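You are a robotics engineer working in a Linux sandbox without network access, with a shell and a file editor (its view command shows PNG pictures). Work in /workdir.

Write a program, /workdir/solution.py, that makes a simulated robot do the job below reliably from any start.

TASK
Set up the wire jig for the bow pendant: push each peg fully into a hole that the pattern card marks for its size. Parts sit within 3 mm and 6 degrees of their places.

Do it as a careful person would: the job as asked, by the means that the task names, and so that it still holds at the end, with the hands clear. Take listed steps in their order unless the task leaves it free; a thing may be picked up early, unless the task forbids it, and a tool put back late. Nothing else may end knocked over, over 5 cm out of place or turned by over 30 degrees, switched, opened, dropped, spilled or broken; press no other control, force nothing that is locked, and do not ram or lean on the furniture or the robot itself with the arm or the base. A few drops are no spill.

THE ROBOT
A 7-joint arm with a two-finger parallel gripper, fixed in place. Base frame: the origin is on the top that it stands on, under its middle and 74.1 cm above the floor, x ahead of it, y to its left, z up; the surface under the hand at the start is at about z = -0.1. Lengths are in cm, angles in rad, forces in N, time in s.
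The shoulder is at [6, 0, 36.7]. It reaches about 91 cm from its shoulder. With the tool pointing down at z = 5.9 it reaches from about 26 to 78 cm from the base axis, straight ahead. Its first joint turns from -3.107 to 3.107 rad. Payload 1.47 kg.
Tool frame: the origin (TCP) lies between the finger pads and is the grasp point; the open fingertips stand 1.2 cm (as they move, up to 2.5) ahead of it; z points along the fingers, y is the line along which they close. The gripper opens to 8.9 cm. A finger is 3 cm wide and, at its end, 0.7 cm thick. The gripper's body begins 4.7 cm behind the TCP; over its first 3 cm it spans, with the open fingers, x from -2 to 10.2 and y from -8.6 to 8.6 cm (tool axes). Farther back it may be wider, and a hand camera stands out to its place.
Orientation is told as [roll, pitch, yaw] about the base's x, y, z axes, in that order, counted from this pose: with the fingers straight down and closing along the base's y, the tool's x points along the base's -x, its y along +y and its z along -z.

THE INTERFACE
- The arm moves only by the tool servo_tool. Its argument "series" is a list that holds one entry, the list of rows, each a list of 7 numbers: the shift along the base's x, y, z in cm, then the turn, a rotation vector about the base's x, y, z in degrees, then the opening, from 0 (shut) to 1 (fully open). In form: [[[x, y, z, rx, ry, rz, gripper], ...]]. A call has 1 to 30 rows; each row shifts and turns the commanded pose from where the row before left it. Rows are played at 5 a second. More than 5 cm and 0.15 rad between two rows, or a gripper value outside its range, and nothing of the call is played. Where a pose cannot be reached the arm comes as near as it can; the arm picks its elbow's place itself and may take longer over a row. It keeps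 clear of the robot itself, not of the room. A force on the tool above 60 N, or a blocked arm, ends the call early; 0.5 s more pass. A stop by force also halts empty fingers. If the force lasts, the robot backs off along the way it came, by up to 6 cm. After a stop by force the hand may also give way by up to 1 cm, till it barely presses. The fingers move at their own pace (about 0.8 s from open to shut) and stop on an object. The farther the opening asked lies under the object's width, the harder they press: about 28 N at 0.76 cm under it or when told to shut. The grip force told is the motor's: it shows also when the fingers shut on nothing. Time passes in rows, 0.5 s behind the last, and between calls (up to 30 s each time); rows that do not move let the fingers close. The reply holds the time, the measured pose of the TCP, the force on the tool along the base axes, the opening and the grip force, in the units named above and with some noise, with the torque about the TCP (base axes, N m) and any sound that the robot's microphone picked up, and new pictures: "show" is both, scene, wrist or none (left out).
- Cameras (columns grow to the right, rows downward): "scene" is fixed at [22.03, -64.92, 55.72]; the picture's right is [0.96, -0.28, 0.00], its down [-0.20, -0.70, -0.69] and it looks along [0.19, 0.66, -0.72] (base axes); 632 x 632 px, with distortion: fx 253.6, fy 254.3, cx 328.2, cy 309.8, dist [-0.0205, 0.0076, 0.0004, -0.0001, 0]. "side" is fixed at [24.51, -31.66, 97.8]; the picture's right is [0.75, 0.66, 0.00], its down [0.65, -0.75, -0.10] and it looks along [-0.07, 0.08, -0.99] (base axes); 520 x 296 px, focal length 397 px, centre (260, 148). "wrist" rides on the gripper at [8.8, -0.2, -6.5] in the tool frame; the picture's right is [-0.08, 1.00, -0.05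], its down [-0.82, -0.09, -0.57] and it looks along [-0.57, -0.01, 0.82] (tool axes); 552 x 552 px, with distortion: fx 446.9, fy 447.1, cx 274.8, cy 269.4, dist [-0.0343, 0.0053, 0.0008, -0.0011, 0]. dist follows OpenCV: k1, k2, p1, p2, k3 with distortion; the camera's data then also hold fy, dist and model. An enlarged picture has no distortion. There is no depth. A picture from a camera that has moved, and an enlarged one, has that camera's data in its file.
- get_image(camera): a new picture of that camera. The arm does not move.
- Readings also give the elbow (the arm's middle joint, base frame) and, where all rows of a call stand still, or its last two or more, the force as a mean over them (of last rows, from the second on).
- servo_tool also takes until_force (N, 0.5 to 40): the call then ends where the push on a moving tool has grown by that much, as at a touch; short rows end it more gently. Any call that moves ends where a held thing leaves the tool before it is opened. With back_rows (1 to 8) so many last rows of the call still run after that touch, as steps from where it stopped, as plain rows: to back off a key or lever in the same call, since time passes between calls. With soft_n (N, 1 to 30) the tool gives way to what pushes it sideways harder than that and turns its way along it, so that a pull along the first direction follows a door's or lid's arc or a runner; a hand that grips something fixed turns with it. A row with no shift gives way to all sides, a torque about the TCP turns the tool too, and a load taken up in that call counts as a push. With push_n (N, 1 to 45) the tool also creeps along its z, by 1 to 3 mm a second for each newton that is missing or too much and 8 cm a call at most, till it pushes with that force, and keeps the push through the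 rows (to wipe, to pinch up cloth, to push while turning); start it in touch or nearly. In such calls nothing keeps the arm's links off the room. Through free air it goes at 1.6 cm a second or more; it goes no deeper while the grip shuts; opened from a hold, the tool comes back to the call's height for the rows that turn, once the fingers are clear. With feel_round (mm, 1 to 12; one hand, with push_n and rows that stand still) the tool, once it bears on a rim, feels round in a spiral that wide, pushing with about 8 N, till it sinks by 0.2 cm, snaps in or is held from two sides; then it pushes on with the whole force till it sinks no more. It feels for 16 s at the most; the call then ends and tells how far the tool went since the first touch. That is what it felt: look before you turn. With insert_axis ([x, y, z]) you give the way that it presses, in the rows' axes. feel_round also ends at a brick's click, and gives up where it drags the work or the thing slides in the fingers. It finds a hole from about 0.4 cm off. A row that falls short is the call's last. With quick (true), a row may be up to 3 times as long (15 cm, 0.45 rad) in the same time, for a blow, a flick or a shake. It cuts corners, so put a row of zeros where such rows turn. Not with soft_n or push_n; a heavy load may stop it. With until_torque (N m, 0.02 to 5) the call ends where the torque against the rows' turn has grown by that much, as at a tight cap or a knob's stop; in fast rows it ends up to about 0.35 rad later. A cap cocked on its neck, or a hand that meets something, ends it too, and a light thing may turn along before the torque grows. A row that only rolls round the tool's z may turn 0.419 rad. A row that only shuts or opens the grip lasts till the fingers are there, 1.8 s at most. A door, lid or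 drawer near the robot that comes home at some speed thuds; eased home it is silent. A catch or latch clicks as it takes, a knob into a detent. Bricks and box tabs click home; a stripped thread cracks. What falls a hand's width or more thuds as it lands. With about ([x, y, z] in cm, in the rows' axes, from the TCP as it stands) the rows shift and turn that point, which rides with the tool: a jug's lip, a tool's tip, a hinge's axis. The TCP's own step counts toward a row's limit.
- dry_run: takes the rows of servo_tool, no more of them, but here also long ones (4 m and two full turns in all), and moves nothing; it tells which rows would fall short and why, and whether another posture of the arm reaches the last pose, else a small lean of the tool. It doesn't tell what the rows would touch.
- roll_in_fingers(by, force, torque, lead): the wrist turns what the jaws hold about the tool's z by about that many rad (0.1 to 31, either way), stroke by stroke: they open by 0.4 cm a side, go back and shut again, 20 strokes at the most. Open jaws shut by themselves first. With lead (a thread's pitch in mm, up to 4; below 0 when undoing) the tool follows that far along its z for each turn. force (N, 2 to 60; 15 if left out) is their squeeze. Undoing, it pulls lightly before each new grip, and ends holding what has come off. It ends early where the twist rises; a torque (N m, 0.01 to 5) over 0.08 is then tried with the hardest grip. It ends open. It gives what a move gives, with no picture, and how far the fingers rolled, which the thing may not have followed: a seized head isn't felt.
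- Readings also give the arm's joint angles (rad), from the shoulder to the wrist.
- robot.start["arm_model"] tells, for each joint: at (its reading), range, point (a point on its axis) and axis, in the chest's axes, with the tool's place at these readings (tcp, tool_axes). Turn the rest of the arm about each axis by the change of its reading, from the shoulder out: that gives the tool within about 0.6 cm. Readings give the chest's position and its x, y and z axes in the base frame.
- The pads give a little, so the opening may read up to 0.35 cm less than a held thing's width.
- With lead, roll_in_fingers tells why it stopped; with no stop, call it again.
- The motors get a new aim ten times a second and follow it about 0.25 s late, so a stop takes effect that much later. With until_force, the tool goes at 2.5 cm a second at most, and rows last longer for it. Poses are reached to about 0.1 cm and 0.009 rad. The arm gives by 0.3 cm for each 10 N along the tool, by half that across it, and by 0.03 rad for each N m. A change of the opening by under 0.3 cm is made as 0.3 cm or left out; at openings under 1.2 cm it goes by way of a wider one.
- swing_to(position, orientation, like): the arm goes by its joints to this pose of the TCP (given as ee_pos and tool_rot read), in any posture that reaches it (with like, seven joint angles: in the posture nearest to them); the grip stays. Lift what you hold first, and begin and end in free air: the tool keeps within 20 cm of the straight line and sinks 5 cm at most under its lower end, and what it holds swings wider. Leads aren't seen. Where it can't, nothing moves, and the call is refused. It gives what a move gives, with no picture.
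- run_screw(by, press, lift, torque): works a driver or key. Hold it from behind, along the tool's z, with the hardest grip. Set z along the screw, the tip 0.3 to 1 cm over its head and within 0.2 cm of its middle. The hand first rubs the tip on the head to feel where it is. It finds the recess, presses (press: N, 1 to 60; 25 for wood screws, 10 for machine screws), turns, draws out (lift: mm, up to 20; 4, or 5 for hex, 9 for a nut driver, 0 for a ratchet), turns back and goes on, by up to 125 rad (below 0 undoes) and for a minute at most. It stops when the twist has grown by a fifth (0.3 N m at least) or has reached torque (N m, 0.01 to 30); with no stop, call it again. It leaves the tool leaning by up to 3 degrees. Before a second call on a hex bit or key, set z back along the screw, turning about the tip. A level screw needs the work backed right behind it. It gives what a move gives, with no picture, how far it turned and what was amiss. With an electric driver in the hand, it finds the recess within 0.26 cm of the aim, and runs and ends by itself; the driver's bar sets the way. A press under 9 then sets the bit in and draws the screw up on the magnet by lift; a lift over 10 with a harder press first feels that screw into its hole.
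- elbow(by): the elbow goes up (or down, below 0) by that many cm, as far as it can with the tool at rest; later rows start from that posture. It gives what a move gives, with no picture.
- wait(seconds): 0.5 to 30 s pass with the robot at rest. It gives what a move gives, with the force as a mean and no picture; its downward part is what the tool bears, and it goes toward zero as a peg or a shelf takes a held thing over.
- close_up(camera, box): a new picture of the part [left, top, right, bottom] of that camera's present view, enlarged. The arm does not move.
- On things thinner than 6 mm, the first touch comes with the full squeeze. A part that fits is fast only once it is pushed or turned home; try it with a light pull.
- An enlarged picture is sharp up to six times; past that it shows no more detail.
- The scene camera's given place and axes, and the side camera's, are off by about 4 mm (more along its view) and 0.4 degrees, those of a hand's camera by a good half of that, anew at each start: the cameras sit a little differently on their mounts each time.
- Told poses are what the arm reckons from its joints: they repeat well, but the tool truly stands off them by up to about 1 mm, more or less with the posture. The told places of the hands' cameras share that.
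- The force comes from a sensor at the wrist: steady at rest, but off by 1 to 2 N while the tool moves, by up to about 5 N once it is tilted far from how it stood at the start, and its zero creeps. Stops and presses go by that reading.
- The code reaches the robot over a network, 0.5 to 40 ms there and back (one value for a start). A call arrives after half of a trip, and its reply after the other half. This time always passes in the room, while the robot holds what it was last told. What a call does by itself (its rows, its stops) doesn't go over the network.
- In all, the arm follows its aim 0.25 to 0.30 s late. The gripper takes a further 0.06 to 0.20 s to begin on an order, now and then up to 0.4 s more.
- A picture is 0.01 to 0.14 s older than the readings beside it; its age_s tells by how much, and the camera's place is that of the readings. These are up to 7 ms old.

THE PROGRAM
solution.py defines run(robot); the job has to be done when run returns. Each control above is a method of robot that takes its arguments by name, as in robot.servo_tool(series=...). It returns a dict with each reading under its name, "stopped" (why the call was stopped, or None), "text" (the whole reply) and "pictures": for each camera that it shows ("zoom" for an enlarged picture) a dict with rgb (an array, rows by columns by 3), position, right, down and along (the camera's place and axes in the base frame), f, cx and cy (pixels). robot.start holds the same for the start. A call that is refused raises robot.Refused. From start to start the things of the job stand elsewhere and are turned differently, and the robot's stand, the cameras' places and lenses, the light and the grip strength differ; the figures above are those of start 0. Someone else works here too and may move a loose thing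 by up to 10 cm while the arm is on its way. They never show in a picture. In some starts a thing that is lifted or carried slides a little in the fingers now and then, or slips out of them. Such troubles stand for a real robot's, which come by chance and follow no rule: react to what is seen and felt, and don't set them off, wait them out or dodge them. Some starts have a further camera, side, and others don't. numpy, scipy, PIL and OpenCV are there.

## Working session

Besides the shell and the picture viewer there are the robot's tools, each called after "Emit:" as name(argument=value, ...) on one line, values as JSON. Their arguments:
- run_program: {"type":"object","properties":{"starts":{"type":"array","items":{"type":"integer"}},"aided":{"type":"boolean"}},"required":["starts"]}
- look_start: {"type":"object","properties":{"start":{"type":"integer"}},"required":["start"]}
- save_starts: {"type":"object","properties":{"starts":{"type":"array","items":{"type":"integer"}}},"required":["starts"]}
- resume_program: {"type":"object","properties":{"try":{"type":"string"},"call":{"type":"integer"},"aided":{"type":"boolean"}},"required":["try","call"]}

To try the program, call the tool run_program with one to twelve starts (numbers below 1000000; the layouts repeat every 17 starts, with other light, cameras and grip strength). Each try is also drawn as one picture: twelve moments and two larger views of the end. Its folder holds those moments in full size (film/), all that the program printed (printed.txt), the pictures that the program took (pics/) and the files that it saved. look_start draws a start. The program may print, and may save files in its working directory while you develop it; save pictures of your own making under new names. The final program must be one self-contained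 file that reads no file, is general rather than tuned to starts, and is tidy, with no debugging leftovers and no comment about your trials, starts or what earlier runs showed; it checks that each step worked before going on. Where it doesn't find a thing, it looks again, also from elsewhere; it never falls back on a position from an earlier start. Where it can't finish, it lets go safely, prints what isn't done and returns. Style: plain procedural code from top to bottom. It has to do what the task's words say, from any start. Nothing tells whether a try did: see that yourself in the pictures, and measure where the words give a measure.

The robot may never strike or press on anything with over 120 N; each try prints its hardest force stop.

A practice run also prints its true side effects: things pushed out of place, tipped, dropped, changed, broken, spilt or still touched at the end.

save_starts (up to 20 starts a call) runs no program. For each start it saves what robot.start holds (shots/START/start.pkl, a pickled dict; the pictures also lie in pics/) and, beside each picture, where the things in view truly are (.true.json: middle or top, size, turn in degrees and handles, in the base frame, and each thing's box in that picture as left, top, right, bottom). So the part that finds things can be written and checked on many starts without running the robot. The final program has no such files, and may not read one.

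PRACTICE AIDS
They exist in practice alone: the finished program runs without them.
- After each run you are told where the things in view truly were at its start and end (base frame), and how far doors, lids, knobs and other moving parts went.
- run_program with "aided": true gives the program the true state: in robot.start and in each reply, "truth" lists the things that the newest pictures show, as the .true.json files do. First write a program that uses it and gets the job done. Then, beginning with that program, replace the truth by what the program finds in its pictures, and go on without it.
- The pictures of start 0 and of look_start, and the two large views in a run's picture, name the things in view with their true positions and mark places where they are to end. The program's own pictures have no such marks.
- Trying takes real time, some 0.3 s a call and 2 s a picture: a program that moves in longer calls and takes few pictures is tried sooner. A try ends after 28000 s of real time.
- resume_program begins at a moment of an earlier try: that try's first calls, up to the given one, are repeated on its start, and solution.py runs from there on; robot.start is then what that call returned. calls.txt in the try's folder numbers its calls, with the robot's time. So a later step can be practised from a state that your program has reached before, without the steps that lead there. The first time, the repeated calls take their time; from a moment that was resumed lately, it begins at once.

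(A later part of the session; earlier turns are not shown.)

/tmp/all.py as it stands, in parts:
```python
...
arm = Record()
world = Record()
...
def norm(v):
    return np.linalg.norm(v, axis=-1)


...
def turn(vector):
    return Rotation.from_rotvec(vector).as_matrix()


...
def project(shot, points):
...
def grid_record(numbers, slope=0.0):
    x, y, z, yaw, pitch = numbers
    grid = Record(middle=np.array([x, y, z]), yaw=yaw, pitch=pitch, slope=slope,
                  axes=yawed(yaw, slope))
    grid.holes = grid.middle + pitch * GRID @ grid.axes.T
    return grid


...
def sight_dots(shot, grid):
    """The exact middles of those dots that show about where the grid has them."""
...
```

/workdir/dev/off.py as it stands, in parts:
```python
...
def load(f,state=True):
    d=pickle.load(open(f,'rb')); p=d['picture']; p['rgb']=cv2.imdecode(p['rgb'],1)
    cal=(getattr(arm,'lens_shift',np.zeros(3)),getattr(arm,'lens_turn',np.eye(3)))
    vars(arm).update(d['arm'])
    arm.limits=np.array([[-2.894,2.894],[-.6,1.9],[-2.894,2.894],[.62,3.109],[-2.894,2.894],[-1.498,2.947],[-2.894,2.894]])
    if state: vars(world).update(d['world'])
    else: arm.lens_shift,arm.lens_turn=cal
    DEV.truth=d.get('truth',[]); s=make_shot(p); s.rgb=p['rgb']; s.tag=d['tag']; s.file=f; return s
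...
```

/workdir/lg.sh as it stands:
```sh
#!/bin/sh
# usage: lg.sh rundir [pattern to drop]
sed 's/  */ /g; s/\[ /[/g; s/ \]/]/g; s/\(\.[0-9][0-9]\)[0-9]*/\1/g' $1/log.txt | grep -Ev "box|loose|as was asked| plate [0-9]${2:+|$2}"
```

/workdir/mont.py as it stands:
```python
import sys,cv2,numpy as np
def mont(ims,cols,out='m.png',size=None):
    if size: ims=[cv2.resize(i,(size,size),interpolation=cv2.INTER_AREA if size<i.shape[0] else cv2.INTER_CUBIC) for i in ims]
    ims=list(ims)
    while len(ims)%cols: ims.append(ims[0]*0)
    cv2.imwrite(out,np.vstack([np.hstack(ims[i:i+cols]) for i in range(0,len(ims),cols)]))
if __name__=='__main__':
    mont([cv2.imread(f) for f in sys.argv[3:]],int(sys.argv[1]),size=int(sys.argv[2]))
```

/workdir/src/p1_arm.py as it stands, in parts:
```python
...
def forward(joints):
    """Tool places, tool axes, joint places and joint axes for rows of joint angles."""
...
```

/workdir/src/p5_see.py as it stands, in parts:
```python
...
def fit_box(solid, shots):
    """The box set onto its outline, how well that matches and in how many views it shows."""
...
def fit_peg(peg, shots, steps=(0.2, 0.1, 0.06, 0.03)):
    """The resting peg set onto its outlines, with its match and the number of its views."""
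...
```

View /workdir/runs/024_start110/film.png

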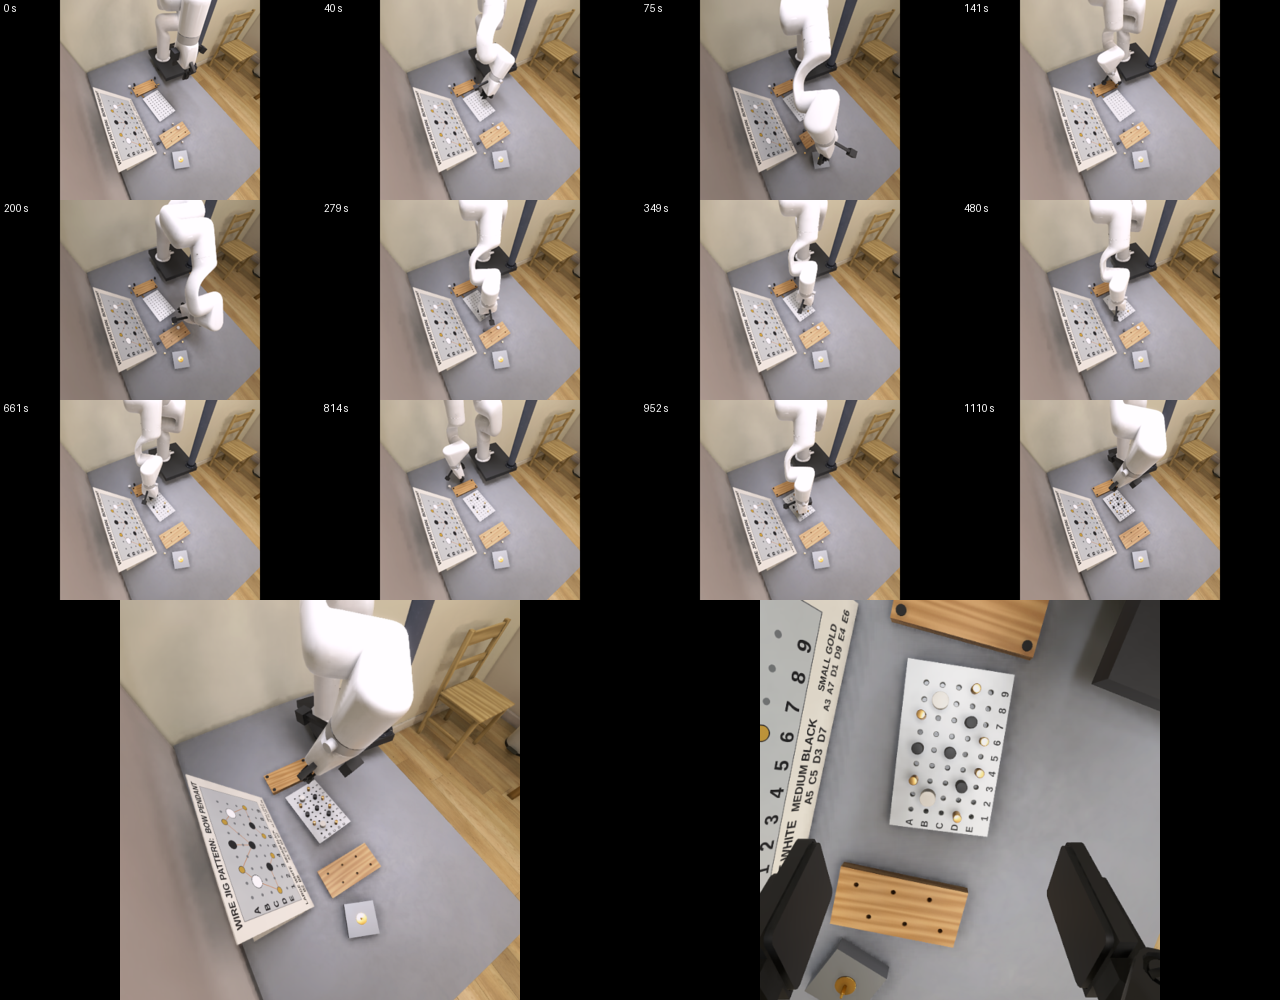

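```bash
cd /workdir && python3 sum.py runs/024_* | cut -c1-300; ls runs/024_start110 runs/024_start110/film; ls runs/024_start110/pics | tail -4
```

```text
runs/024_start110 {'survey': 2, 'PICK': 17, 'no insertion': 4, 'set down': 4, 'STOP': 15, 'PRESSED': 12, 'REFUSED': 1, 'ON PLATE': 1, 'GONE': 1, 'END': 1} ['[75] END None 1008.5 114.4']
   press -0.09/12 -0.1/12 -0.1/12 -0.12/12 -0.13/12 -0.11/12 -0.12/15 -0.11/12 -0.13/12 -0.11/12 -0.11/12 -0.11/12
runs/024_start111 {'survey': 2, 'PICK': 12, 'PRESSED': 12, 'STOP': 13, 'ON PLATE': 7, 'END': 1} ['[64] END None 950.6 67.54']
   press -0.13/13 -0.1/15 -0.13/13 -0.11/12 -0.13/12 -0.12/12 -0.1/13 -0.14/28 -0.14/33 -0.14/23 -0.09/23 -0.13/19
runs/024_start112 {'survey': 2, 'PICK': 16, 'PRESSED': 12, 'STOP': 15, 'ON PLATE': 1, 'LOST': 2, 'no insertion': 4, 'set down': 2, 'END': 1} ['[71] END None 913.99 114.34']
   press -0.13/12 -0.14/12 -0.13/12 -0.15/12 -0.11/12 -0.12/12 -0.12/12 -0.11/12 -0.13/14 -0.14/12 -0.1/12 -0.14/12
runs/024_start113 {'survey': 3, 'DOUBT': 12, 'PICK': 19, 'no insertion': 2, 'set down': 3, 'PRESSED': 12, 'STOP': 12, 'REFUSED': 6, 'NO WAY TO HOLE': 4, 'ON PLATE': 4, 'END': 1} ['[157] END None 1353.85 210.33']
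   press -0.12/12 -0.11/12 -0.12/12 -0.15/12 -0.11/12 -0.13/15 -0.15/13 -0.11/13 -0.12/12 -0.12/12 -0.12/12 -0.13/17
runs/024_start114 {'survey': 2, 'PICK': 14, 'PRESSED': 12, 'STOP': 13, 'no insertion': 2, 'set down': 2, 'ON PLATE': 2, 'REFUSED': 1, 'END': 1} ['[64] END None 931.03 70.96']
   press -0.09/12 -0.1/34 -0.11/32 -0.11/12 -0.08/32 -0.11/34 -0.11/32 -0.1/12 -0.08/12 -0.08/33 -0.1/12 -0.11/12
runs/024_start115 {'survey': 2, 'PICK': 16, 'no insertion': 4, 'set down': 4, 'STOP': 15, 'LOST': 1, 'PRESSED': 13, 'END': 1} ['[70] END None 1039.16 112.68']
   press -0.13/14 -0.14/17 0.02/12! -0.12/12 -0.15/22 -0.14/12 -0.13/12 -0.16/12 -0.14/13 -0.15/15 -0.16/12 -0.15/14 -0.14/19
runs/024_start110:
calls.txt
film
film.png
k
log.txt
pics
printed.txt
solution.py

runs/024_start110/film:
00_0s.png
01_40s.png
02_75s.png
03_141s.png
04_200s.png
05_279s.png
06_349s.png
07_480s.png
08_661s.png
09_814s.png
10_952s.png
11_1110s.png
724_wrist.json
724_wrist.png
726_wrist.json
726_wrist.png
```

```bash
cd /workdir && ./lg.sh runs/024_start113 "  press| press |held thing| push| glimpse| down | held | way " | cut -c1-260; grep -E "box|loose" runs/024_start113/log.txt | sed 's/  */ /g' | head -40
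```

```text
[13] calibrated 8 0.76 [0.17 -0.02 -0.17] [-0.35 0.07 -0.41] [29.28 -14.21 1.06] 0.97
[13] felt True 1.17 1.06 [0. 0.4 0.5]
[13] calibrated 8 0.89 [0.16 0.1 -0.33] [-0.2 0.11 -0.47] [29.29 -14.21 1.16] 0.98
[16] survey placed 0 0
[28] DOUBT 1 [22.32 12.57 1.51] 0.53 6.31
[31] DOUBT 0 [28.4 -27.65 0.2] 0.51 6.08
[34] DOUBT 2 [42.69 -30.01 0.81] 0.48 5.9
[37] DOUBT 0 [38.36 5.34 1.51] 0.46 4.0
[52] DOUBT 1 [18.22 -38.51 1.5] 0.5 7.85
[55] DOUBT 0 [31.16 -41.79 1.52] 0.49 7.0
[58] DOUBT 1 [36.39 13.02 1.51] 0.48 6.76
[61] DOUBT 0 [28.35 -27.45 0.21] 0.47 9.05
[64] PICK 0 [28.29 -27.6 0.24] [-0.07 1. -0.] cost 5.92 seat [0. 0. 2.07] [-1. -0. 0.] [-0.89 0.26 0. 2.65 0. 0.23 0.61]
[65] no insertion False
[68] PICK 0 [12.91 -30.02 0.24] [0.5 0.87 -0.] cost 3.71 seat [-0.6 -0. 2.91] [-0.5 -0. -0.87] [0.37 1.13 -0.38 2.65 1.75 -0.46 0.58]
[70] over A3 [-0.68 0.08 0.06 2.82 1.31 0.53 0.48]
[70] PRESSED True -0.12 12 23.64 [-0.09 0.03 -0.08]
[70] PICK 0 [38.39 5.13 1.42] [0. 0. 1.] cost 0.08 seat [0. 0. 2.] [0. 0. -1.] [0.16 0.16 0. 2.75 0. 0.23 -0.63]
[74] PICK 1 [36.39 12.92 1.48] [0. 0. 1.] cost 0.04 seat [0. 0. 2.] [0. 0. -1.] [0.4 0.17 0. 2.74 0. 0.23 -0.38]
[78] PICK 0 [30.21 13.02 1.48] [0. 0. 1.] cost 0.25 seat [-0. -0. 2.14] [0.12 0. -0.99] [0.44 0.06 0.05 2.88 0.45 0.27 -2.3]
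[82] PICK 1 [22.26 12.44 1.42] [0. 0. 1.] cost 0.78 seat [0.8 0. 2.21] [-0.36 0. -0.93] [0.53 0.01 0. 2.89 0.34 0.58 0.22]
[86] PICK 1 [21.55 20.23 0.4] [0.07 -1. 0.] cost 4.52 seat [-0.6 -0. 2.56] [-0.5 0. -0.87] [-1.29 1.33 0.78 2.53 2.89 -0.28 1.08]
[87] NO WAY TO HOLE
[87] NO WAY TO HOLE
[87] NO WAY TO HOLE
[87] NO WAY TO HOLE
[93] survey placed 1 1
[105] DOUBT 0 [31.42 -41.89 1.52] 0.51 7.0
[108] DOUBT 0 [19.17 -30.54 1.51] 0.5 6.0
[111] DOUBT 2 [23.46 3.93 2.69] 0.47 5.96
[114] DOUBT 0 [38.22 5.23 1.48] 0.44 4.77
[120] PICK 2 [42.6 -30.18 0.74] [1. 0.1 -0.] cost 5.12 seat [-0.2 0. 2.] [-1. 0. 0.] [-0.69 0.48 0. 2.22 0. 0.43 2.35]
[121] no insertion False
[124] PICK 2 [40.81 -46.34 0.74] [-0.87 -0.5 -0.] cost 2.29 seat [-0.2 0. 2.49] [-0.56 0. -0.83] [-1.37 0.98 0.13 1.52 0.94 1.17 -2.43]
[126] over B8 [-1.1 0.15 0.17 2.75 1.57 0.52 0.43]
[127] ON PLATE -0.02 
[127] PRESSED True -0.11 12 20.38 [-0.16 0.09 -0.54]
[127] PICK 0 [19.2 -30.32 1.48] [0. 0. 1.] cost 0.14 seat [0. 0. 2.] [0. 0. -1.] [-1.16 0.17 0. 2.74 0. 0.23 -1.16]
[129] over D9 [-0.91 0.09 0.07 2.82 -0.04 0.23 -1.06]
[129] PRESSED True -0.12 12 23.05 [-0.09 0.14 -0.04]
[132] PICK 1 [13.04 -30.07 1.51] [0. 0. 1.] cost 0.04 seat [0. 0. 2.] [0. 0. -1.] [-1.34 0.12 0. 2.82 0. 0.2 -0.82]
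[134] over A5 [-0.48 0.1 0.01 2.81 -0.01 0.23 -0.72]
[134] PRESSED True -0.15 12 24.95 [-0.11 0.17 -0.6]
[134] PICK 0 [26.43 0.27 1.42] [0. 0. 1.] cost 1.43 seat [-1. -0. 2.07] [0.24 0. -0.97] [0.74 0.25 -0.2 2.75 2.42 -0.28 -0.58]
[136] over A7 [-0.82 0.14 0.3 2.75 1.04 0.16 -1.81]
[137] ON PLATE -0.15 
[137] PRESSED True -0.11 12 21.56 [-0.02 -0.01 -0.26]
[137] PICK 1 [41.31 -40.57 1.51] [-0. 0. 1.] cost 0.08 seat [0. 0. 2.] [0. 0. -1.] [-0.85 0.61 0. 1.96 0. 0.57 -2.43]
[139] over D7 [-0.75 0.02 0.03 2.92 0.01 0.2 -2.57]
[140] ON PLATE -0.12 
[140] PRESSED True -0.13 15.15 26.44 [-0.13 0.01 -0.65]
[140] PICK 1 [18.24 -38.52 1.51] [0. 0. 1.] cost 0.06 seat [0. 0. 2.] [0. 0. -1.] [-1.26 0.32 0. 2.49 0. 0.34 -2.57]
[142] over C5 [-0.6 0.01 0.06 2.94 0.01 0.19 -2.39]
[142] PRESSED True -0.15 13.32 23.51 [-0.25 0.05 -0.7]
[142] PICK 2 [23.39 3.93 2.44] [0. 0. 1.] cost 1.0 seat [1. -0. 2.14] [-0.47 0. -0.88] [0.47 -0.03 -0.01 2.91 -0.4 0.72 -0.22]
[144] over B2 [-0.43 0.22 0.02 2.56 0.22 0.83 0.19]
[145] ON PLATE -0.14 
[145] PRESSED True -0.11 12.95 22.89 [-0.03 0.19 -0.74]
[145] PICK 0 [31.27 -41.89 1.48] [0. 0. 1.] cost 0.17 seat [0. 0. 2.] [0. 0. -1.] [-1.03 0.5 0. 2.16 0. 0.48 0.28]
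[147] over E6 [-0.96 0.3 0.34 2.5 2.84 -0.37 0.7]
[147] PRESSED True -0.12 12 20.7 [-0.15 0.13 -0.42]
[147] PICK 0 [38.32 5.19 1.48] [-0. -0. 1.] cost 0.97 seat [1. 0. 2.07] [-0.12 0. -0.99] [0.29 0.16 -0.17 2.81 -0.3 0.06 -2.46]
[149] over D1 [0.01 0.2 -0.03 2.65 2.75 -0.28 1.66]
[149] PRESSED True -0.12 12 24.14 [-0.15 0.04 -0.41]
[149] PICK 0 [30.27 13.22 1.42] [0. 0. 1.] cost 0.58 seat [0.4 -0. 2.21] [0.12 0. -0.99] [0.54 0.07 -0.01 2.85 -0.37 0.3 2.45]
[151] over E4 [-0.69 0.24 0.52 2.69 2.38 -0.36 -0.76]
[151] PRESSED True -0.12 12 22.14 [-0.07 -0.06 -0.1]
[151] PICK 1 [36.36 13. 1.51] [0. 0. 1.] cost 0.3 seat [-0.4 0. 2.] [0. 0. -1.] [0.41 0.17 0. 2.74 0. 0.24 -0.9]
[153] over D3 [-0.72 0.26 0.35 2.57 2.88 -0.34 -0.91]
[153] PRESSED True -0.13 17.08 27.09 [-0.05 0.04 -0.7]
[156] survey placed 12 12
[157] END None 1353.85 210.33
[28] box [ 30.79 -33.95 0.82] [18.8 9.3 1.74] 0.35 0.65 6.9
[28] box [27.35 6.49 0.77] [18.8 9.3 1.74] 0.34 0.59 5.9
[28] box [33.68 22.79 1.19] [9. 9. 2.7] 0.25 0.61 4.6
[28] boxes [array([ 30.79, -33.95, 0.82]), array([27.35, 6.49, 0.77]), array([33.68, 22.79, 1.19])]
[28] loose 1 [ 41.26 -40.54 1.51] [0. 0. 1.] 0.67 5.79
[28] loose 1 [ 18.23 -38.54 1.51] [0. 0. 1.] 0.57 5.88
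[28] loose 0 [ 31.34 -41.82 1.51] [-0. 0. 1.] 0.59 5.0
[28] loose 1 [36.37 13.01 1.51] [-0. 0. 1.] 0.58 5.52
[31] loose 1 [22.32 12.6 1.51] [-0. -0. 1.] 0.74 3.0
[31] loose 0 [30.43 13.16 1.42] [-0. 0. 1.] 0.73 3.0
[31] loose 2 [23.55 3.95 2.46] [0. 0. 1.] 0.58 2.04
[34] loose 0 [ 19.13 -30.43 1.45] [0. 0. 1.] 0.73 3.0
[34] loose 0 [ 28.3 -27.61 0.24] [-0.07 1. -0. ] 0.71 2.71
[37] loose 2 [ 42.61 -30.16 0.74] [0.99 0.13 0. ] 0.77 3.0
[40] loose 0 [38.29 5.19 1.48] [-0. 0. 1.] 0.69 3.0
[52] box [ 30.8 -33.93 0.8 ] [18.88 9.34 1.74] 0.36 0.61 9.9
[52] box [27.35 6.48 0.72] [18.86 9.33 1.74] 0.33 0.54 7.2
[52] box [27.23 1.85 0.26] [19.32 9.56 1.78] 0.19 0.32 6.8
[52] box [23.86 6.31 0.71] [18.83 9.32 1.74] 0.16 0.31 6.8
[52] box [33.74 22.74 1.19] [9.06 9.06 2.72] 0.27 0.58 6.4
[52] box [32.47 7.16 0.34] [8.53 8.53 2.56] 0.18 0.36 6.1
[52] boxes [array([ 30.8 , -33.93, 0.8 ]), array([33.74, 22.74, 1.19])]
[52] loose 1 [ 41.15 -40.54 1.51] [0. 0. 1.] 0.58 8.31
[55] loose 0 [ 19.14 -30.16 1.45] [ 0. -0. 1.] 0.75 3.0
[55] loose 1 [ 18.15 -38.41 1.49] [0. 0. 1.] 0.73 3.0
[58] loose 0 [ 31.26 -41.89 1.48] [0. 0. 1.] 0.72 3.0
[61] loose 0 [38.39 5.13 1.42] [0. 0. 1.] 0.76 3.0
[61] loose 1 [36.39 12.92 1.48] [0. 0. 1.] 0.76 3.0
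[61] loose 0 [30.21 13.02 1.48] [0. 0. 1.] 0.71 3.0
[64] loose 0 [ 28.29 -27.6 0.24] [-0.07 1. -0. ] 0.72 2.71
[68] loose 0 [ 12.91 -30.02 0.24] [ 0.5 0.87 -0. ] 0.71 3.0
[74] loose 0 [38.29 5.17 1.48] [0. 0. 1.] 0.69 3.0
[78] loose 1 [36.42 12.92 1.51] [0. 0. 1.] 0.75 3.0
[82] loose 1 [22.26 12.44 1.42] [0. 0. 1.] 0.73 3.0
[82] loose 0 [30.31 13.05 1.42] [0. 0. 1.] 0.67 3.0
[86] loose 1 [21.55 20.23 0.4 ] [ 0.07 -1. 0. ] 0.8 3.0
[90] loose 1 [ 13.05 -30.05 1.51] [0. 0. 1.] 0.79 3.0
[105] box [ 30.82 -33.95 0.85] [18.75 9.28 1.73] 0.36 0.68 6.9
[105] box [27.23 6.44 0.63] [19.08 9.44 1.76] 0.35 0.6 5.8
[105] box [33.63 22.76 1.23] [9. 9. 2.7] 0.28 0.55 5.5
```

```bash
cd /workdir && sed 's/  */ /g; s/\[ /[/g; s/ \]/]/g; s/\(\.[0-9][0-9]\)[0-9]*/\1/g' runs/024_start113/log.txt | awk '/^\[(7[0-9]|8[0-9])\]/' | grep -v " press " | cut -c1-330; grep -h "  *box " runs/02[34]_*/log.txt | awk '{print $(NF-1)}' | sort -n | uniq -c | awk '{printf "%s:%s ",$2,$1}'
```

```text
[70] held 0.59 [0.03 -0.08 0. 0.] 0.58 [0.02 -0.08 0.15 0.]
[70] over A3 [-0.68 0.08 0.06 2.82 1.31 0.53 0.48]
[70] plate 27 34 0.24 [-0.01 -0.07 0.]
[70] STOP stopped in row 11: the force on the tool changed by as much as was asked; the commanded pose now lies on the row's line, as far along as the tool got
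[70] push 3.5 0.11 [0. 0.3 0.4]
[70] STOP stopped in row 14: the force on the tool changed by as much as was asked; the commanded pose now lies on the row's line, as far along as the tool got
[70] push 6 0.77 [0.6 0.3 0.6]
[70] STOP stopped in row 19: the force on the tool changed by as much as was asked; the commanded pose now lies on the row's line, as far along as the tool got
[70] PRESSED True -0.12 12 23.64 [-0.09 0.03 -0.08]
[70] STOP stopped in row 2: the held thing left the tool; the commanded pose is now the measured one
[70] PICK 0 [38.39 5.13 1.42] [0. 0. 1.] cost 0.08 seat [0. 0. 2.] [0. 0. -1.] [0.16 0.16 0. 2.75 0. 0.23 -0.63]
[70] way [array([33., -8., 10.]), array([38., 5., 8.])]
[71] glimpse 0.69 1.0 [-0.16 0. 0.04] 
[71] STOP stopped in row 9: the force on the tool changed by as much as was asked; the commanded pose now lies on the row's line, as far along as the tool got
[71] down [-0.05 -0.05 0.46] 
[74] loose 0 [38.29 5.17 1.48] [0. 0. 1.] 0.69 3.0
[74] PICK 1 [36.39 12.92 1.48] [0. 0. 1.] cost 0.04 seat [0. 0. 2.] [0. 0. -1.] [0.4 0.17 0. 2.74 0. 0.23 -0.38]
[75] glimpse 0.65 1.0 [-0.06 -0.06 -0.06] 
[75] STOP stopped in row 9: the force on the tool changed by as much as was asked; the commanded pose now lies on the row's line, as far along as the tool got
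[75] down [0.08 0. 0.35] 
[78] loose 1 [36.42 12.92 1.51] [0. 0. 1.] 0.75 3.0
[78] PICK 0 [30.21 13.02 1.48] [0. 0. 1.] cost 0.25 seat [-0. -0. 2.14] [0.12 0. -0.99] [0.44 0.06 0.05 2.88 0.45 0.27 -2.3]
[79] glimpse 0.68 1.0 [0.16 0. -0.06] 
[79] STOP stopped in row 9: the force on the tool changed by as much as was asked; the commanded pose now lies on the row's line, as far along as the tool got
[79] down [0.02 0.01 0.42] 
[82] loose 1 [22.26 12.44 1.42] [0. 0. 1.] 0.73 3.0
[82] loose 0 [30.31 13.05 1.42] [0. 0. 1.] 0.67 3.0
[82] PICK 1 [22.26 12.44 1.42] [0. 0. 1.] cost 0.78 seat [0.8 0. 2.21] [-0.36 0. -0.93] [0.53 0.01 0. 2.89 0.34 0.58 0.22]
[83] glimpse 0.78 1.0 [-0.04 0.14 0.] 
[83] STOP stopped in row 9: the force on the tool changed by as much as was asked; the commanded pose now lies on the row's line, as far along as the tool got
[83] down [0.01 0. 0.46] 
[86] loose 1 [21.55 20.23 0.4] [0.07 -1. 0.] 0.8 3.0
[86] PICK 1 [21.55 20.23 0.4] [0.07 -1. 0.] cost 4.52 seat [-0.6 -0. 2.56] [-0.5 0. -0.87] [-1.29 1.33 0.78 2.53 2.89 -0.28 1.08]
[86] way [array([25., 8., 23.]), array([29., -14., 19.]), array([21., 22., 15.]), array([22., 18., 7.])]
[87] glimpse 0.83 1.0 [0.2 -0.24 -0.02] 
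[87] down [0.03 -0. -0.] 
[87] way [array([21., 13., 18.]), array([29., -14., 13.]), array([26., -19., 9.])]
[87] REFUSED it found no way there; nothing moved [-1.64 0.85 1.54 2.78 2.89 -0.49 1.63] [-1.27 1.35 0.84 2.51 2.77 -0.33 1.24]
[87] NO WAY TO HOLE
[87] way [array([21., 13., 19.]), array([29., -14., 14.]), array([28., -16., 9.])]
[87] REFUSED it found no way there; nothing moved [-1.68 0.87 1.63 2.78 2.87 -0.53 1.72] [-1.63 0.95 1.55 2.78 2.75 -0.51 1.79]
[87] NO WAY TO HOLE
[87] way [array([21., 14., 19.]), array([29., -14., 14.]), array([26., -12., 9.])]
[87] REFUSED it found no way there; nothing moved [-1.67 0.86 1.66 2.81 2.89 -0.5 1.73] [-1.63 0.95 1.55 2.78 2.75 -0.51 1.79]
[87] NO WAY TO HOLE
[87] way [array([21., 14., 19.]), array([29., -14., 14.]), array([33., -16., 9.])]
[87] REFUSED it found no way there; nothing moved [-1.69 0.86 1.65 2.8 2.89 -0.52 1.71] [-1.63 0.95 1.55 2.78 2.75 -0.51 1.79]
[87] NO WAY TO HOLE
[87] set down 121 [13.05 -30.11 1.45] [0. 0. 1.] 2.93 0.17
[87] way [array([23., 14., 25.]), array([10., -32., 14.]), array([12., -31., 8.])]
[87] REFUSED it found no way there; nothing moved [-1.69 0.34 0.71 2.59 1.29 0.3 1.07] [-1.69 0.6 1.38 2.63 2.09 -0.22 1.57]
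[87] STOP stopped in row 14: the force on the tool changed by as much as was asked; the commanded pose now lies on the row's line, as far along as the tool got
0.09:1 0.1:1 0.11:1 0.13:1 0.21:3 0.23:4 0.24:3 0.25:3 0.26:5 0.27:9 0.28:5 0.29:7 0.3:13 0.31:13 0.32:10 0.33:8 0.34:10 0.35:8 0.36:2 0.37:8 0.38:6 0.39:9 0.4:5 0.41:8 0.42:2 0.43:2 0.45:3 0.46:2 0.47:2 0.54:1 0.55:3 0.56:1 0.58:2 0.59:1 0.6:2 0.61:4 0.62:3 0.63:6 0.64:6 0.65:2 0.66:1 0.67:3 0.68:6 0.69:6 0.7:4 0.71:6 0.72:2 0.73:2 0.74:5 0.75:4 0.76:2 0.77:3 0.78:3 0.79:5 0.8:5 0.81:9 0.82:11 0.83:12 0.84:13 0.85:9 0.86:10 0.87:6 0.88:4 
```

```bash
cd /workdir && grep -H "calibrated" runs/02[34]_*/log.txt | sed 's/  */ /g' | awk 'NR%2==0' | cut -c6-200; cat dev/surveytest.py
```

```text
023_start100/log.txt:[7] calibrated 4 0.35 [ 0.1 -0.13 0.02] [ 0.09 0.14 -0.02] [ 14.02 -32.02 0.88] 0.95
023_start101/log.txt:[9] calibrated 4 0.29 [-0.04 -0.06 -0.3 ] [-0.15 0.06 -0.06] [ 22.46 -19.34 1.19] 1.02
023_start102/log.txt:[7] calibrated 4 0.27 [ 0.19 0.13 -0.22] [ 0.01 -0.28 0.19] [ 29.57 -13.67 1.48] 0.97
023_start103/log.txt:[7] calibrated 4 0.36 [ 0.18 0.24 -0.3 ] [ 0.03 -0.06 0.15] [54.59 20.42 0.91] 1.01
023_start104/log.txt:[7] calibrated 4 0.29 [ 0.11 0.04 -0.04] [-0.19 0.08 0.04] [ 27.93 -21.81 1.46] 0.99
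023_start105/log.txt:[8] calibrated 4 0.32 [ 0.18 -0.17 -0.37] [ 0.02 -0.02 -0.02] [ 31.57 -14.85 0.91] 0.98
023_start106/log.txt:[7] calibrated 4 0.33 [ 0.2 -0.01 -0.18] [0.02 0.24 0.04] [ 24.74 -30.01 1.34] 0.94
023_start107/log.txt:[7] calibrated 4 0.51 [0.16 0.27 0.62] [ 0.06 -0.12 0.18] [48.68 30.56 0.91] 0.92
023_start108/log.txt:[7] calibrated 4 0.32 [0.22 0.23 0.26] [0.15 0.56 0.01] [53.09 21.87 1.1 ] 0.96
023_start109/log.txt:[7] calibrated 4 0.4 [-0.02 0.12 0.05] [-0.18 0.16 -0.2 ] [ 31.51 -35.64 0.58] 0.93
024_start110/log.txt:[11] calibrated 8 0.41 [ 0.09 -0.15 -0.43] [-0.22 -0.1 -0.09] [25.54 34.06 0.78] 0.95
024_start111/log.txt:[14] calibrated 8 0.49 [ 0.12 -0.13 -0.18] [-0.05 -0. -0.03] [31.11 24.61 1.28] 0.93
024_start112/log.txt:[11] calibrated 8 0.3 [0.22 0.1 0.22] [-0.09 -0.13 0.02] [ 31.4 -27.29 0.76] 0.95
024_start113/log.txt:[13] calibrated 8 0.89 [ 0.16 0.1 -0.33] [-0.2 0.11 -0.47] [ 29.29 -14.21 1.16] 0.98
024_start114/log.txt:[11] calibrated 8 0.36 [0.18 0.1 0.23] [-0.16 0.18 -0.29] [ 27.79 -28.71 1.2 ] 1.02
024_start115/log.txt:[11] calibrated 8 0.37 [ 0.21 -0.05 0.15] [0.01 0.01 0.03] [ 33.22 -32.62 1.39] 0.97
_n=__name__; __name__='x'
exec(open('dev/closetest.py').read())
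from multiprocessing import Pool
cv2.setNumThreads(1)
__name__=_n
def one(g):
    g=g[:15]
    S=[load(f) for f,_ in g]; T=list({tuple(t['centre']):t for _,tr in g for t in tr if t['name'].endswith(' peg')}.values())
    t0=time.time(); world.clutter=[]; world.blocks=[]
    taken = stand_solids() + card_solids()[:2] + [plate_solid()]
    world.blocks = find_boxes(S, [BLOCK_SIZE * world.scale], taken)
    world.clutter = find_boxes(S, ANVIL_SIZES, taken + world.blocks)
    P=find_pegs(S,world.plate.middle,(68,38))
    miss=[(t['name'][0],t['centre']) for t in T if min(norm(p.middle-t['centre']) for p in P)>1]
    report(P,T,g[0][0][-7:-4]+f' {len(S)} {len(world.blocks)} {len(world.clutter)} {time.time()-t0:.0f}s miss {miss}')
with Pool(2) as p: p.map(one,groups(sys.argv[1],'survey')[:int(sys.argv[2])],1)
```

```bash
cd /workdir && export OMP_NUM_THREADS=1 OPENBLAS_NUM_THREADS=1 && cat > dev/caltest.py <<'EOF'
exec(open('/workdir/dev/off.py').read())
import re
def eye_of(shot):
    j=arm.off; w=j@shot.hinges
    p=shot.position + shot.axes @ arm.lens_shift
    if MODE=='full': d=j@np.cross(shot.hinges,p-shot.pivots)
    else: d=np.cross(w,p-shot.tool)
    return p+d, turn(w)@shot.axes @ arm.lens_turn
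for d in sys.argv[1:]:
    L=open(d+'/log.txt').read(); n=int(re.search(r'\[(\d+)\] calibrated',L).group(1)); h=float(re.search(r'felt True (\S+)',L).group(1))
    S=[]
    for i in list(range(n-8,n+3)):
        s=load(f'{d}/k/{i:03d}.pkl'); _,_,P,H=forward(arm.joints[None]); s.pivots,s.hinges=P[0],H[0]; s.j=arm.joints; S.append(s)
    arm.off=np.zeros(7); MODE='tilt'
    sg=[sight_dots(s,world.plate) for s in S]; pl=world.plate
    print(d)
    for MODE,sig,fs in (('tilt',1e-6,1e-6),('tilt',1e-6,0.01),('tilt',0.004,1e-6),('full',0.004,1e-6)):
        F=[s.focal.copy() for s in S]
        def misses(v):
            arm.lens_shift, arm.lens_turn, arm.off = v[5:8], turn(v[8:11]), v[11:18]
            for s,f in zip(S,F): s.focal=f*(1+v[18])
            world.plate = grid_record(v[:5])
            return np.concatenate([(project(s, world.plate.holes[w]) - p).ravel() for s,w,p in sg]+[v[5:8]/0.3,v[8:11]/0.005,v[11:18]/sig,[v[18]/fs,(v[2]-h)/0.003]])
        r=least_squares(misses,np.r_[pl.middle,pl.yaw,pl.pitch,np.zeros(14)],loss='soft_l1',x_scale='jac'); m=misses(r.x)
        print(' ',MODE,round(np.percentile(abs(m),90),2),r.x[:3],r.x[5:8],np.degrees(r.x[8:11]),np.degrees(r.x[11:18]),round(r.x[18],4), np.array([np.median(norm(project(s, world.plate.holes[w]) - p)) for s,w,p in sg]).round(1))
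        for s,f in zip(S,F): s.focal=f
    if len(sys.argv)==2:
        for s in S: print(s.j)
EOF
python3 dev/caltest.py runs/024_start113; python3 dev/caltest.py runs/024_start11[0124]
```

```text
Traceback (most recent call last):
  File "/workdir/dev/caltest.py", line 13, in <module>
    s=load(f'{d}/k/{i:03d}.pkl'); _,_,P,H=forward(arm.joints[None]); s.pivots,s.hinges=P[0],H[0]; s.j=arm.joints; S.append(s)
  File "<string>", line 19, in load
  File "/tmp/all.py", line 520, in make_shot
    paint(shot.clear, shot, shot.tool + points @ shot.tool_axes.T, 0, 5)
    ~~~~~^^^^^^^^^^^^^^^^^^^^^^^^^^^^^^^^^^^^^^^^^^^^^^^^^^^^^^^^^^^^^^^
  File "/tmp/all.py", line 487, in paint
    pixels = np.clip(project(shot, points), -2e4, 2e4)
                     ~~~~~~~^^^^^^^^^^^^^^
  File "/tmp/all.py", line 447, in project
    eye, axes = eye_of(shot)
                ~~~~~~^^^^^^
  File "/workdir/dev/caltest.py", line 4, in eye_of
    j=arm.off; w=j@shot.hinges
      ^^^^^^^
AttributeError: 'types.SimpleNamespace' object has no attribute 'off'
Traceback (most recent call last):
  File "/workdir/dev/caltest.py", line 13, in <module>
    s=load(f'{d}/k/{i:03d}.pkl'); _,_,P,H=forward(arm.joints[None]); s.pivots,s.hinges=P[0],H[0]; s.j=arm.joints; S.append(s)
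  File "<string>", line 19, in load
  File "/tmp/all.py", line 520, in make_shot
    paint(shot.clear, shot, shot.tool + points @ shot.tool_axes.T, 0, 5)
    ~~~~~^^^^^^^^^^^^^^^^^^^^^^^^^^^^^^^^^^^^^^^^^^^^^^^^^^^^^^^^^^^^^^^
  File "/tmp/all.py", line 487, in paint
    pixels = np.clip(project(shot, points), -2e4, 2e4)
                     ~~~~~~~^^^^^^^^^^^^^^
  File "/tmp/all.py", line 447, in project
    eye, axes = eye_of(shot)
                ~~~~~~^^^^^^
  File "/workdir/dev/caltest.py", line 4, in eye_of
    j=arm.off; w=j@shot.hinges
      ^^^^^^^
AttributeError: 'types.SimpleNamespace' object has no attribute 'off'
```

```bash
cd /workdir && export OMP_NUM_THREADS=1 OPENBLAS_NUM_THREADS=1 && sed -i 's/^    j=arm.off; w=j@shot.hinges/    if not hasattr(shot,"hinges"): return shot.position + shot.axes @ arm.lens_shift, shot.axes @ arm.lens_turn\n    j=arm.off; w=j@shot.hinges/' dev/caltest.py && python3 dev/caltest.py runs/024_start113; python3 dev/caltest.py runs/024_start11[0124]
```

```text
runs/024_start113
  tilt 0.91 [ 29.29 -14.22   1.14] [ 0.19  0.05 -0.27] [-0.28 -0.02 -0.33] [-0.  0. -0.  0.  0.  0. -0.] -0.0 [0.9 0.2 1.5 0.5 0.2 0.2 0.4 0.6 0.4 0.7 0.9]
  tilt 0.94 [ 29.29 -14.22   1.15] [ 0.2   0.06 -0.31] [-0.34 -0.02 -0.34] [-0.  0. -0.  0.  0.  0. -0.] -0.0094 [0.9 0.2 1.5 0.5 0.2 0.3 0.3 0.6 0.4 0.7 0.9]
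  tilt 0.36 [ 29.33 -14.16   1.17] [ 0.25  0.08 -0.22] [-0.23 -0.2  -0.04] [ 0.38  0.19 -0.14 -0.62  0.43  0.43  0.04] -0.0 [0.3 0.3 0.4 0.2 0.2 0.2 0.2 0.2 0.2 0.2 0.3]
  full 0.41 [ 29.27 -14.22   1.17] [ 0.25  0.09 -0.27] [-0.2  -0.18 -0.14] [ 0.01  0.08 -0.15 -0.09  0.14  0.1   0.  ] -0.0 [0.3 0.2 0.5 0.2 0.3 0.2 0.3 0.2 0.3 0.2 0.4]
[-0.57 -0.12 -0.04  2.89 -0.01  0.37 -2.17]
[-0.58 -0.2  -0.03  2.63  0.08  0.9  -2.86]
[-1.11 -0.26  0.08  2.79  0.52  0.85  2.34]
[-0.33 -0.2  -0.    2.79 -0.26  0.68  2.39]
[-0.55 -0.08 -0.14  2.8   0.32  0.61  0.6 ]
[-0.53 -0.02 -0.36  2.49  0.29  1.   -2.65]
[-0.36 -0.09 -0.06  2.57 -0.14  0.9  -0.33]
[-0.26  0.1  -0.    2.49 -0.26  0.92  2.77]
[-0.2  -0.01 -0.04  2.46 -0.23  1.06  2.74]
[-0.53 -0.47  0.    2.86 -0.    0.75 -1.46]
[-0.59 -0.53  0.02  2.91  0.02  0.76  1.61]
runs/024_start110
  tilt 0.43 [25.55 34.06  0.78] [ 0.07 -0.17 -0.39] [-0.25 -0.07 -0.05] [ 0. -0.  0. -0. -0. -0.  0.] -0.0 [0.5 0.2 0.2 0.3 0.2 0.2 0.4 0.4 0.4 0.3 0.3]
  tilt 0.42 [25.54 34.06  0.78] [ 0.07 -0.18 -0.39] [-0.28 -0.07 -0.06] [ 0. -0.  0. -0. -0. -0. -0.] -0.0023 [0.5 0.2 0.2 0.3 0.2 0.2 0.4 0.4 0.4 0.3 0.3]
  tilt 0.39 [25.55 34.08  0.78] [ 0.08 -0.16 -0.37] [-0.23 -0.08  0.04] [ 0.1  -0.02  0.12 -0.04  0.03  0.    0.05] -0.0 [0.5 0.2 0.3 0.3 0.2 0.2 0.3 0.4 0.3 0.2 0.2]
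  full 0.43 [25.58 34.08  0.78] [ 0.08 -0.17 -0.4 ] [-0.24 -0.09  0.01] [ 0.    0.03 -0.02 -0.05 -0.02  0.    0.03] -0.0 [0.5 0.3 0.3 0.3 0.2 0.3 0.4 0.4 0.3 0.3 0.3]
runs/024_start111
  tilt 0.49 [31.13 24.61  1.28] [ 0.08 -0.15 -0.13] [-0.08  0.15 -0.35] [ 0.  0.  0.  0. -0.  0. -0.] -0.0 [0.2 0.6 0.4 0.3 0.3 0.5 0.5 0.3 0.1 0.3 0.4]
  tilt 0.49 [31.13 24.61  1.28] [ 0.08 -0.16 -0.1 ] [-0.11  0.15 -0.34] [ 0.  0.  0.  0. -0.  0. -0.] -0.0039 [0.2 0.6 0.4 0.3 0.3 0.5 0.5 0.3 0.1 0.3 0.4]
  tilt 0.36 [31.11 24.6   1.28] [ 0.11 -0.15 -0.11] [-0.1   0.05 -0.03] [ 0.33 -0.24 -0.17  0.03 -0.    0.28 -0.03] -0.0 [0.2 0.2 0.4 0.2 0.2 0.3 0.4 0.3 0.2 0.2 0.2]
  full 0.39 [31.15 24.52  1.28] [ 0.1  -0.16 -0.1 ] [-0.11  0.06 -0.07] [-0.01 -0.04 -0.12  0.02 -0.03  0.07 -0.06] -0.0 [0.2 0.2 0.4 0.4 0.2 0.3 0.4 0.4 0.2 0.2 0.2]
runs/024_start112
  tilt 0.3 [ 31.4  -27.29   0.76] [0.22 0.1  0.24] [-0.07 -0.13  0.04] [-0. -0. -0. -0.  0. -0.  0.] -0.0 [0.2 0.2 0.2 0.3 0.2 0.2 0.1 0.1 0.2 0.2 0.2]
  tilt 0.3 [ 31.4  -27.29   0.76] [0.22 0.1  0.24] [-0.08 -0.13  0.04] [-0. -0. -0. -0.  0. -0.  0.] -0.0002 [0.2 0.2 0.2 0.3 0.2 0.2 0.1 0.1 0.2 0.2 0.2]
  tilt 0.28 [ 31.41 -27.29   0.76] [0.21 0.11 0.23] [-0.06 -0.11  0.01] [ 0.02 -0.04 -0.08  0.06  0.02 -0.03  0.06] -0.0 [0.1 0.2 0.2 0.2 0.2 0.2 0.2 0.1 0.2 0.2 0.3]
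  full 0.27 [ 31.42 -27.33   0.76] [0.21 0.08 0.24] [-0.09 -0.1   0.01] [-0.   -0.03 -0.03 -0.01  0.02 -0.01  0.06] 0.0 [0.1 0.2 0.2 0.2 0.2 0.1 0.2 0.1 0.1 0.2 0.3]
runs/024_start114
  tilt 0.44 [ 27.79 -28.71   1.2 ] [0.16 0.07 0.29] [-0.19  0.23 -0.29] [-0.  0.  0.  0.  0.  0. -0.] 0.0 [0.4 0.3 0.5 0.2 0.2 0.3 0.3 0.1 0.6 0.2 0.4]
  tilt 0.44 [ 27.79 -28.71   1.2 ] [0.16 0.07 0.29] [-0.19  0.23 -0.29] [-0.  0.  0.  0.  0.  0. -0.] 0.0007 [0.4 0.3 0.5 0.2 0.2 0.3 0.3 0.1 0.6 0.2 0.4]
  tilt 0.35 [ 27.79 -28.68   1.2 ] [0.18 0.06 0.26] [-0.23  0.14 -0.1 ] [-0.1  -0.    0.27  0.07  0.13  0.03 -0.09] 0.0 [0.3 0.2 0.4 0.2 0.2 0.2 0.2 0.2 0.3 0.2 0.3]
  full 0.34 [ 27.88 -28.69   1.2 ] [0.18 0.06 0.26] [-0.23  0.15 -0.09] [ 0.    0.01  0.12 -0.07  0.03  0.05 -0.08] 0.0 [0.3 0.1 0.3 0.2 0.3 0.3 0.2 0.2 0.3 0.3 0.3]
```

```bash
cd /workdir && export OMP_NUM_THREADS=1 OPENBLAS_NUM_THREADS=1 && cat > dev/caltest2.py <<'EOF'
exec(open('/workdir/dev/off.py').read())
import re
def eye_of(shot):
    if not hasattr(shot,"hinges"): return shot.position + shot.axes @ arm.lens_shift, shot.axes @ arm.lens_turn
    j=arm.off; w=j@shot.hinges
    p=shot.position + shot.axes @ arm.lens_shift
    d=j@shot.lin
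    return p+d, turn(w)@shot.axes @ arm.lens_turn
def ld(i):
    s=load(f'{d}/k/{i:03d}.pkl'); _,_,P,H=forward(arm.joints[None]); s.pivots,s.hinges=P[0],H[0]; s.j=arm.joints; s.lin=np.cross(s.hinges,s.position-s.pivots); return s
for d in sys.argv[1:]:
    L=open(d+'/log.txt').read(); n=int(re.search(r'\[(\d+)\] calibrated',L).group(1)); h=float(re.search(r'felt True (\S+)',L).group(1))
    m2=int(re.search(r'\[(\d+)\] boxes',L).group(1))
    V=[ld(i) for i in range(n,m2)]
    S=[ld(i) for i in range(n-8,n)]
    G=[ld(int(x)) for x in re.findall(r'\[(\d+)\] PICK',L)]
    ld(int(re.search(r'\[(\d+)\] PICK',L).group(1)) if '113' not in d else 41); pegs=list(world.loose); B=world.blocks+[c for c in world.clutter[:1] if c.half[0]<50]; world.clutter=[]
    arm.off=np.zeros(7)
    sg=[sight_dots(s,world.plate) for s in S]; pl=world.plate
    print(d)
    for sig in (1e-6,0.0003,0.001):
        def misses(v):
            arm.lens_shift, arm.lens_turn, arm.off = v[5:8], turn(v[8:11]), v[11:18]
            world.plate = grid_record(v[:5])
            return np.concatenate([(project(s, world.plate.holes[w]) - p).ravel() for s,w,p in sg]+[v[5:8]/0.3,v[8:11]/0.005,v[11:18]/sig,[(v[2]-h)/0.003]])
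        r=least_squares(misses,np.r_[pl.middle,pl.yaw,pl.pitch,np.zeros(13)],loss='soft_l1',x_scale='jac'); m=misses(r.x)
        F=[fit_peg(p,V) for p in pegs]; M=np.array([f.match for f in F])
        E=[]
        for g in G:
            f=min(F,key=lambda f:norm((f.middle-g.tool-2*g.tool_axes[:,2])[:2]))
            if norm((f.middle-g.tool-2*g.tool_axes[:,2])[:2])<2: E.append(norm(project(g,fit_peg(f,[g],(0.1,0.04,0.015)).middle)-project(g,f.middle)))
        print(' ',sig,round(np.percentile(abs(m),90),2),np.degrees(r.x[11:18]),'box',np.array([fit_box(b,V)[1] for b in B]),'peg mean/min',M.mean().round(3),M.min().round(2),'glimpse px',np.percentile(E,[50,80]))
EOF
(python3 dev/caltest2.py runs/024_start11[012] > /tmp/a.txt 2>&1 & python3 dev/caltest2.py runs/024_start11[345] > /tmp/b.txt 2>&1; wait); cat /tmp/a.txt /tmp/b.txt
```

```text
runs/024_start110
  1e-06 0.41 [ 0. -0. -0. -0. -0. -0. -0.] box [0.87 0.87 0.82] peg mean/min 0.698 0.6 glimpse px [1.48 2.17]
  0.0003 0.42 [ 0. -0. -0. -0. -0. -0.  0.] box [0.87 0.87 0.82] peg mean/min 0.698 0.6 glimpse px [1.5  2.39]
  0.001 0.41 [ 0.    0.    0.   -0.02 -0.   -0.    0.  ] box [0.87 0.87 0.82] peg mean/min 0.697 0.59 glimpse px [1.76 2.73]
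runs/024_start111
  1e-06 0.49 [ 0.  0. -0.  0. -0.  0. -0.] box [0.82 0.83 0.83] peg mean/min 0.659 0.59 glimpse px [1.46 1.67]
  0.0003 0.43 [ 0.   -0.   -0.03 -0.   -0.01  0.05 -0.  ] box [0.84 0.85 0.84] peg mean/min 0.673 0.61 glimpse px [1.54 2.05]
  0.001 0.41 [ 0.   -0.01 -0.1  -0.04 -0.03  0.08 -0.  ] box [0.84 0.85 0.85] peg mean/min 0.673 0.61 glimpse px [1.46 2.32]
runs/024_start112
  1e-06 0.3 [ 0. -0. -0. -0.  0. -0.  0.] box [0.84 0.84 0.76] peg mean/min 0.696 0.61 glimpse px [1.15 1.71]
  0.0003 0.28 [-0.   -0.01 -0.01 -0.01  0.01 -0.01  0.  ] box [0.84 0.84 0.76] peg mean/min 0.694 0.6 glimpse px [1.35 1.65]
  0.001 0.25 [-0.   -0.02 -0.03 -0.02  0.02 -0.01  0.  ] box [0.85 0.85 0.77] peg mean/min 0.699 0.61 glimpse px [1.53 1.97]
runs/024_start113
  1e-06 0.88 [-0.  0. -0.  0.  0.  0. -0.] box [0.65 0.59] peg mean/min 0.53 0.46 glimpse px [2.57 4.23]
  0.0003 0.47 [ 0.    0.02 -0.05 -0.    0.13  0.07  0.  ] box [0.87 0.82] peg mean/min 0.669 0.55 glimpse px [1.24 2.21]
  0.001 0.41 [ 0.    0.09 -0.13 -0.05  0.14  0.09  0.  ] box [0.87 0.84] peg mean/min 0.677 0.57 glimpse px [1.65 2.43]
runs/024_start114
  1e-06 0.36 [ 0. -0.  0.  0.  0.  0. -0.] box [0.78 0.81 0.76] peg mean/min 0.637 0.57 glimpse px [1.39 1.85]
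  0.0003 0.34 [ 0.   -0.01  0.03  0.    0.03  0.01 -0.  ] box [0.85 0.87 0.81] peg mean/min 0.69 0.64 glimpse px [1.1  1.24]
  0.001 0.29 [-0.   -0.03  0.08 -0.01  0.06  0.02  0.  ] box [0.86 0.86 0.79] peg mean/min 0.672 0.62 glimpse px [0.86 1.66]
runs/024_start115
  1e-06 0.36 [-0. -0. -0.  0.  0.  0.  0.] box [0.88 0.88 0.83] peg mean/min 0.742 0.66 glimpse px [0.87 0.99]
  0.0003 0.35 [-0.   -0.01 -0.01  0.    0.01  0.02  0.  ] box [0.88 0.88 0.83] peg mean/min 0.741 0.66 glimpse px [0.61 0.93]
  0.001 0.32 [-0.   -0.03 -0.09  0.    0.02  0.04  0.  ] box [0.88 0.88 0.82] peg mean/min 0.74 0.66 glimpse px [0.71 0.95]
```

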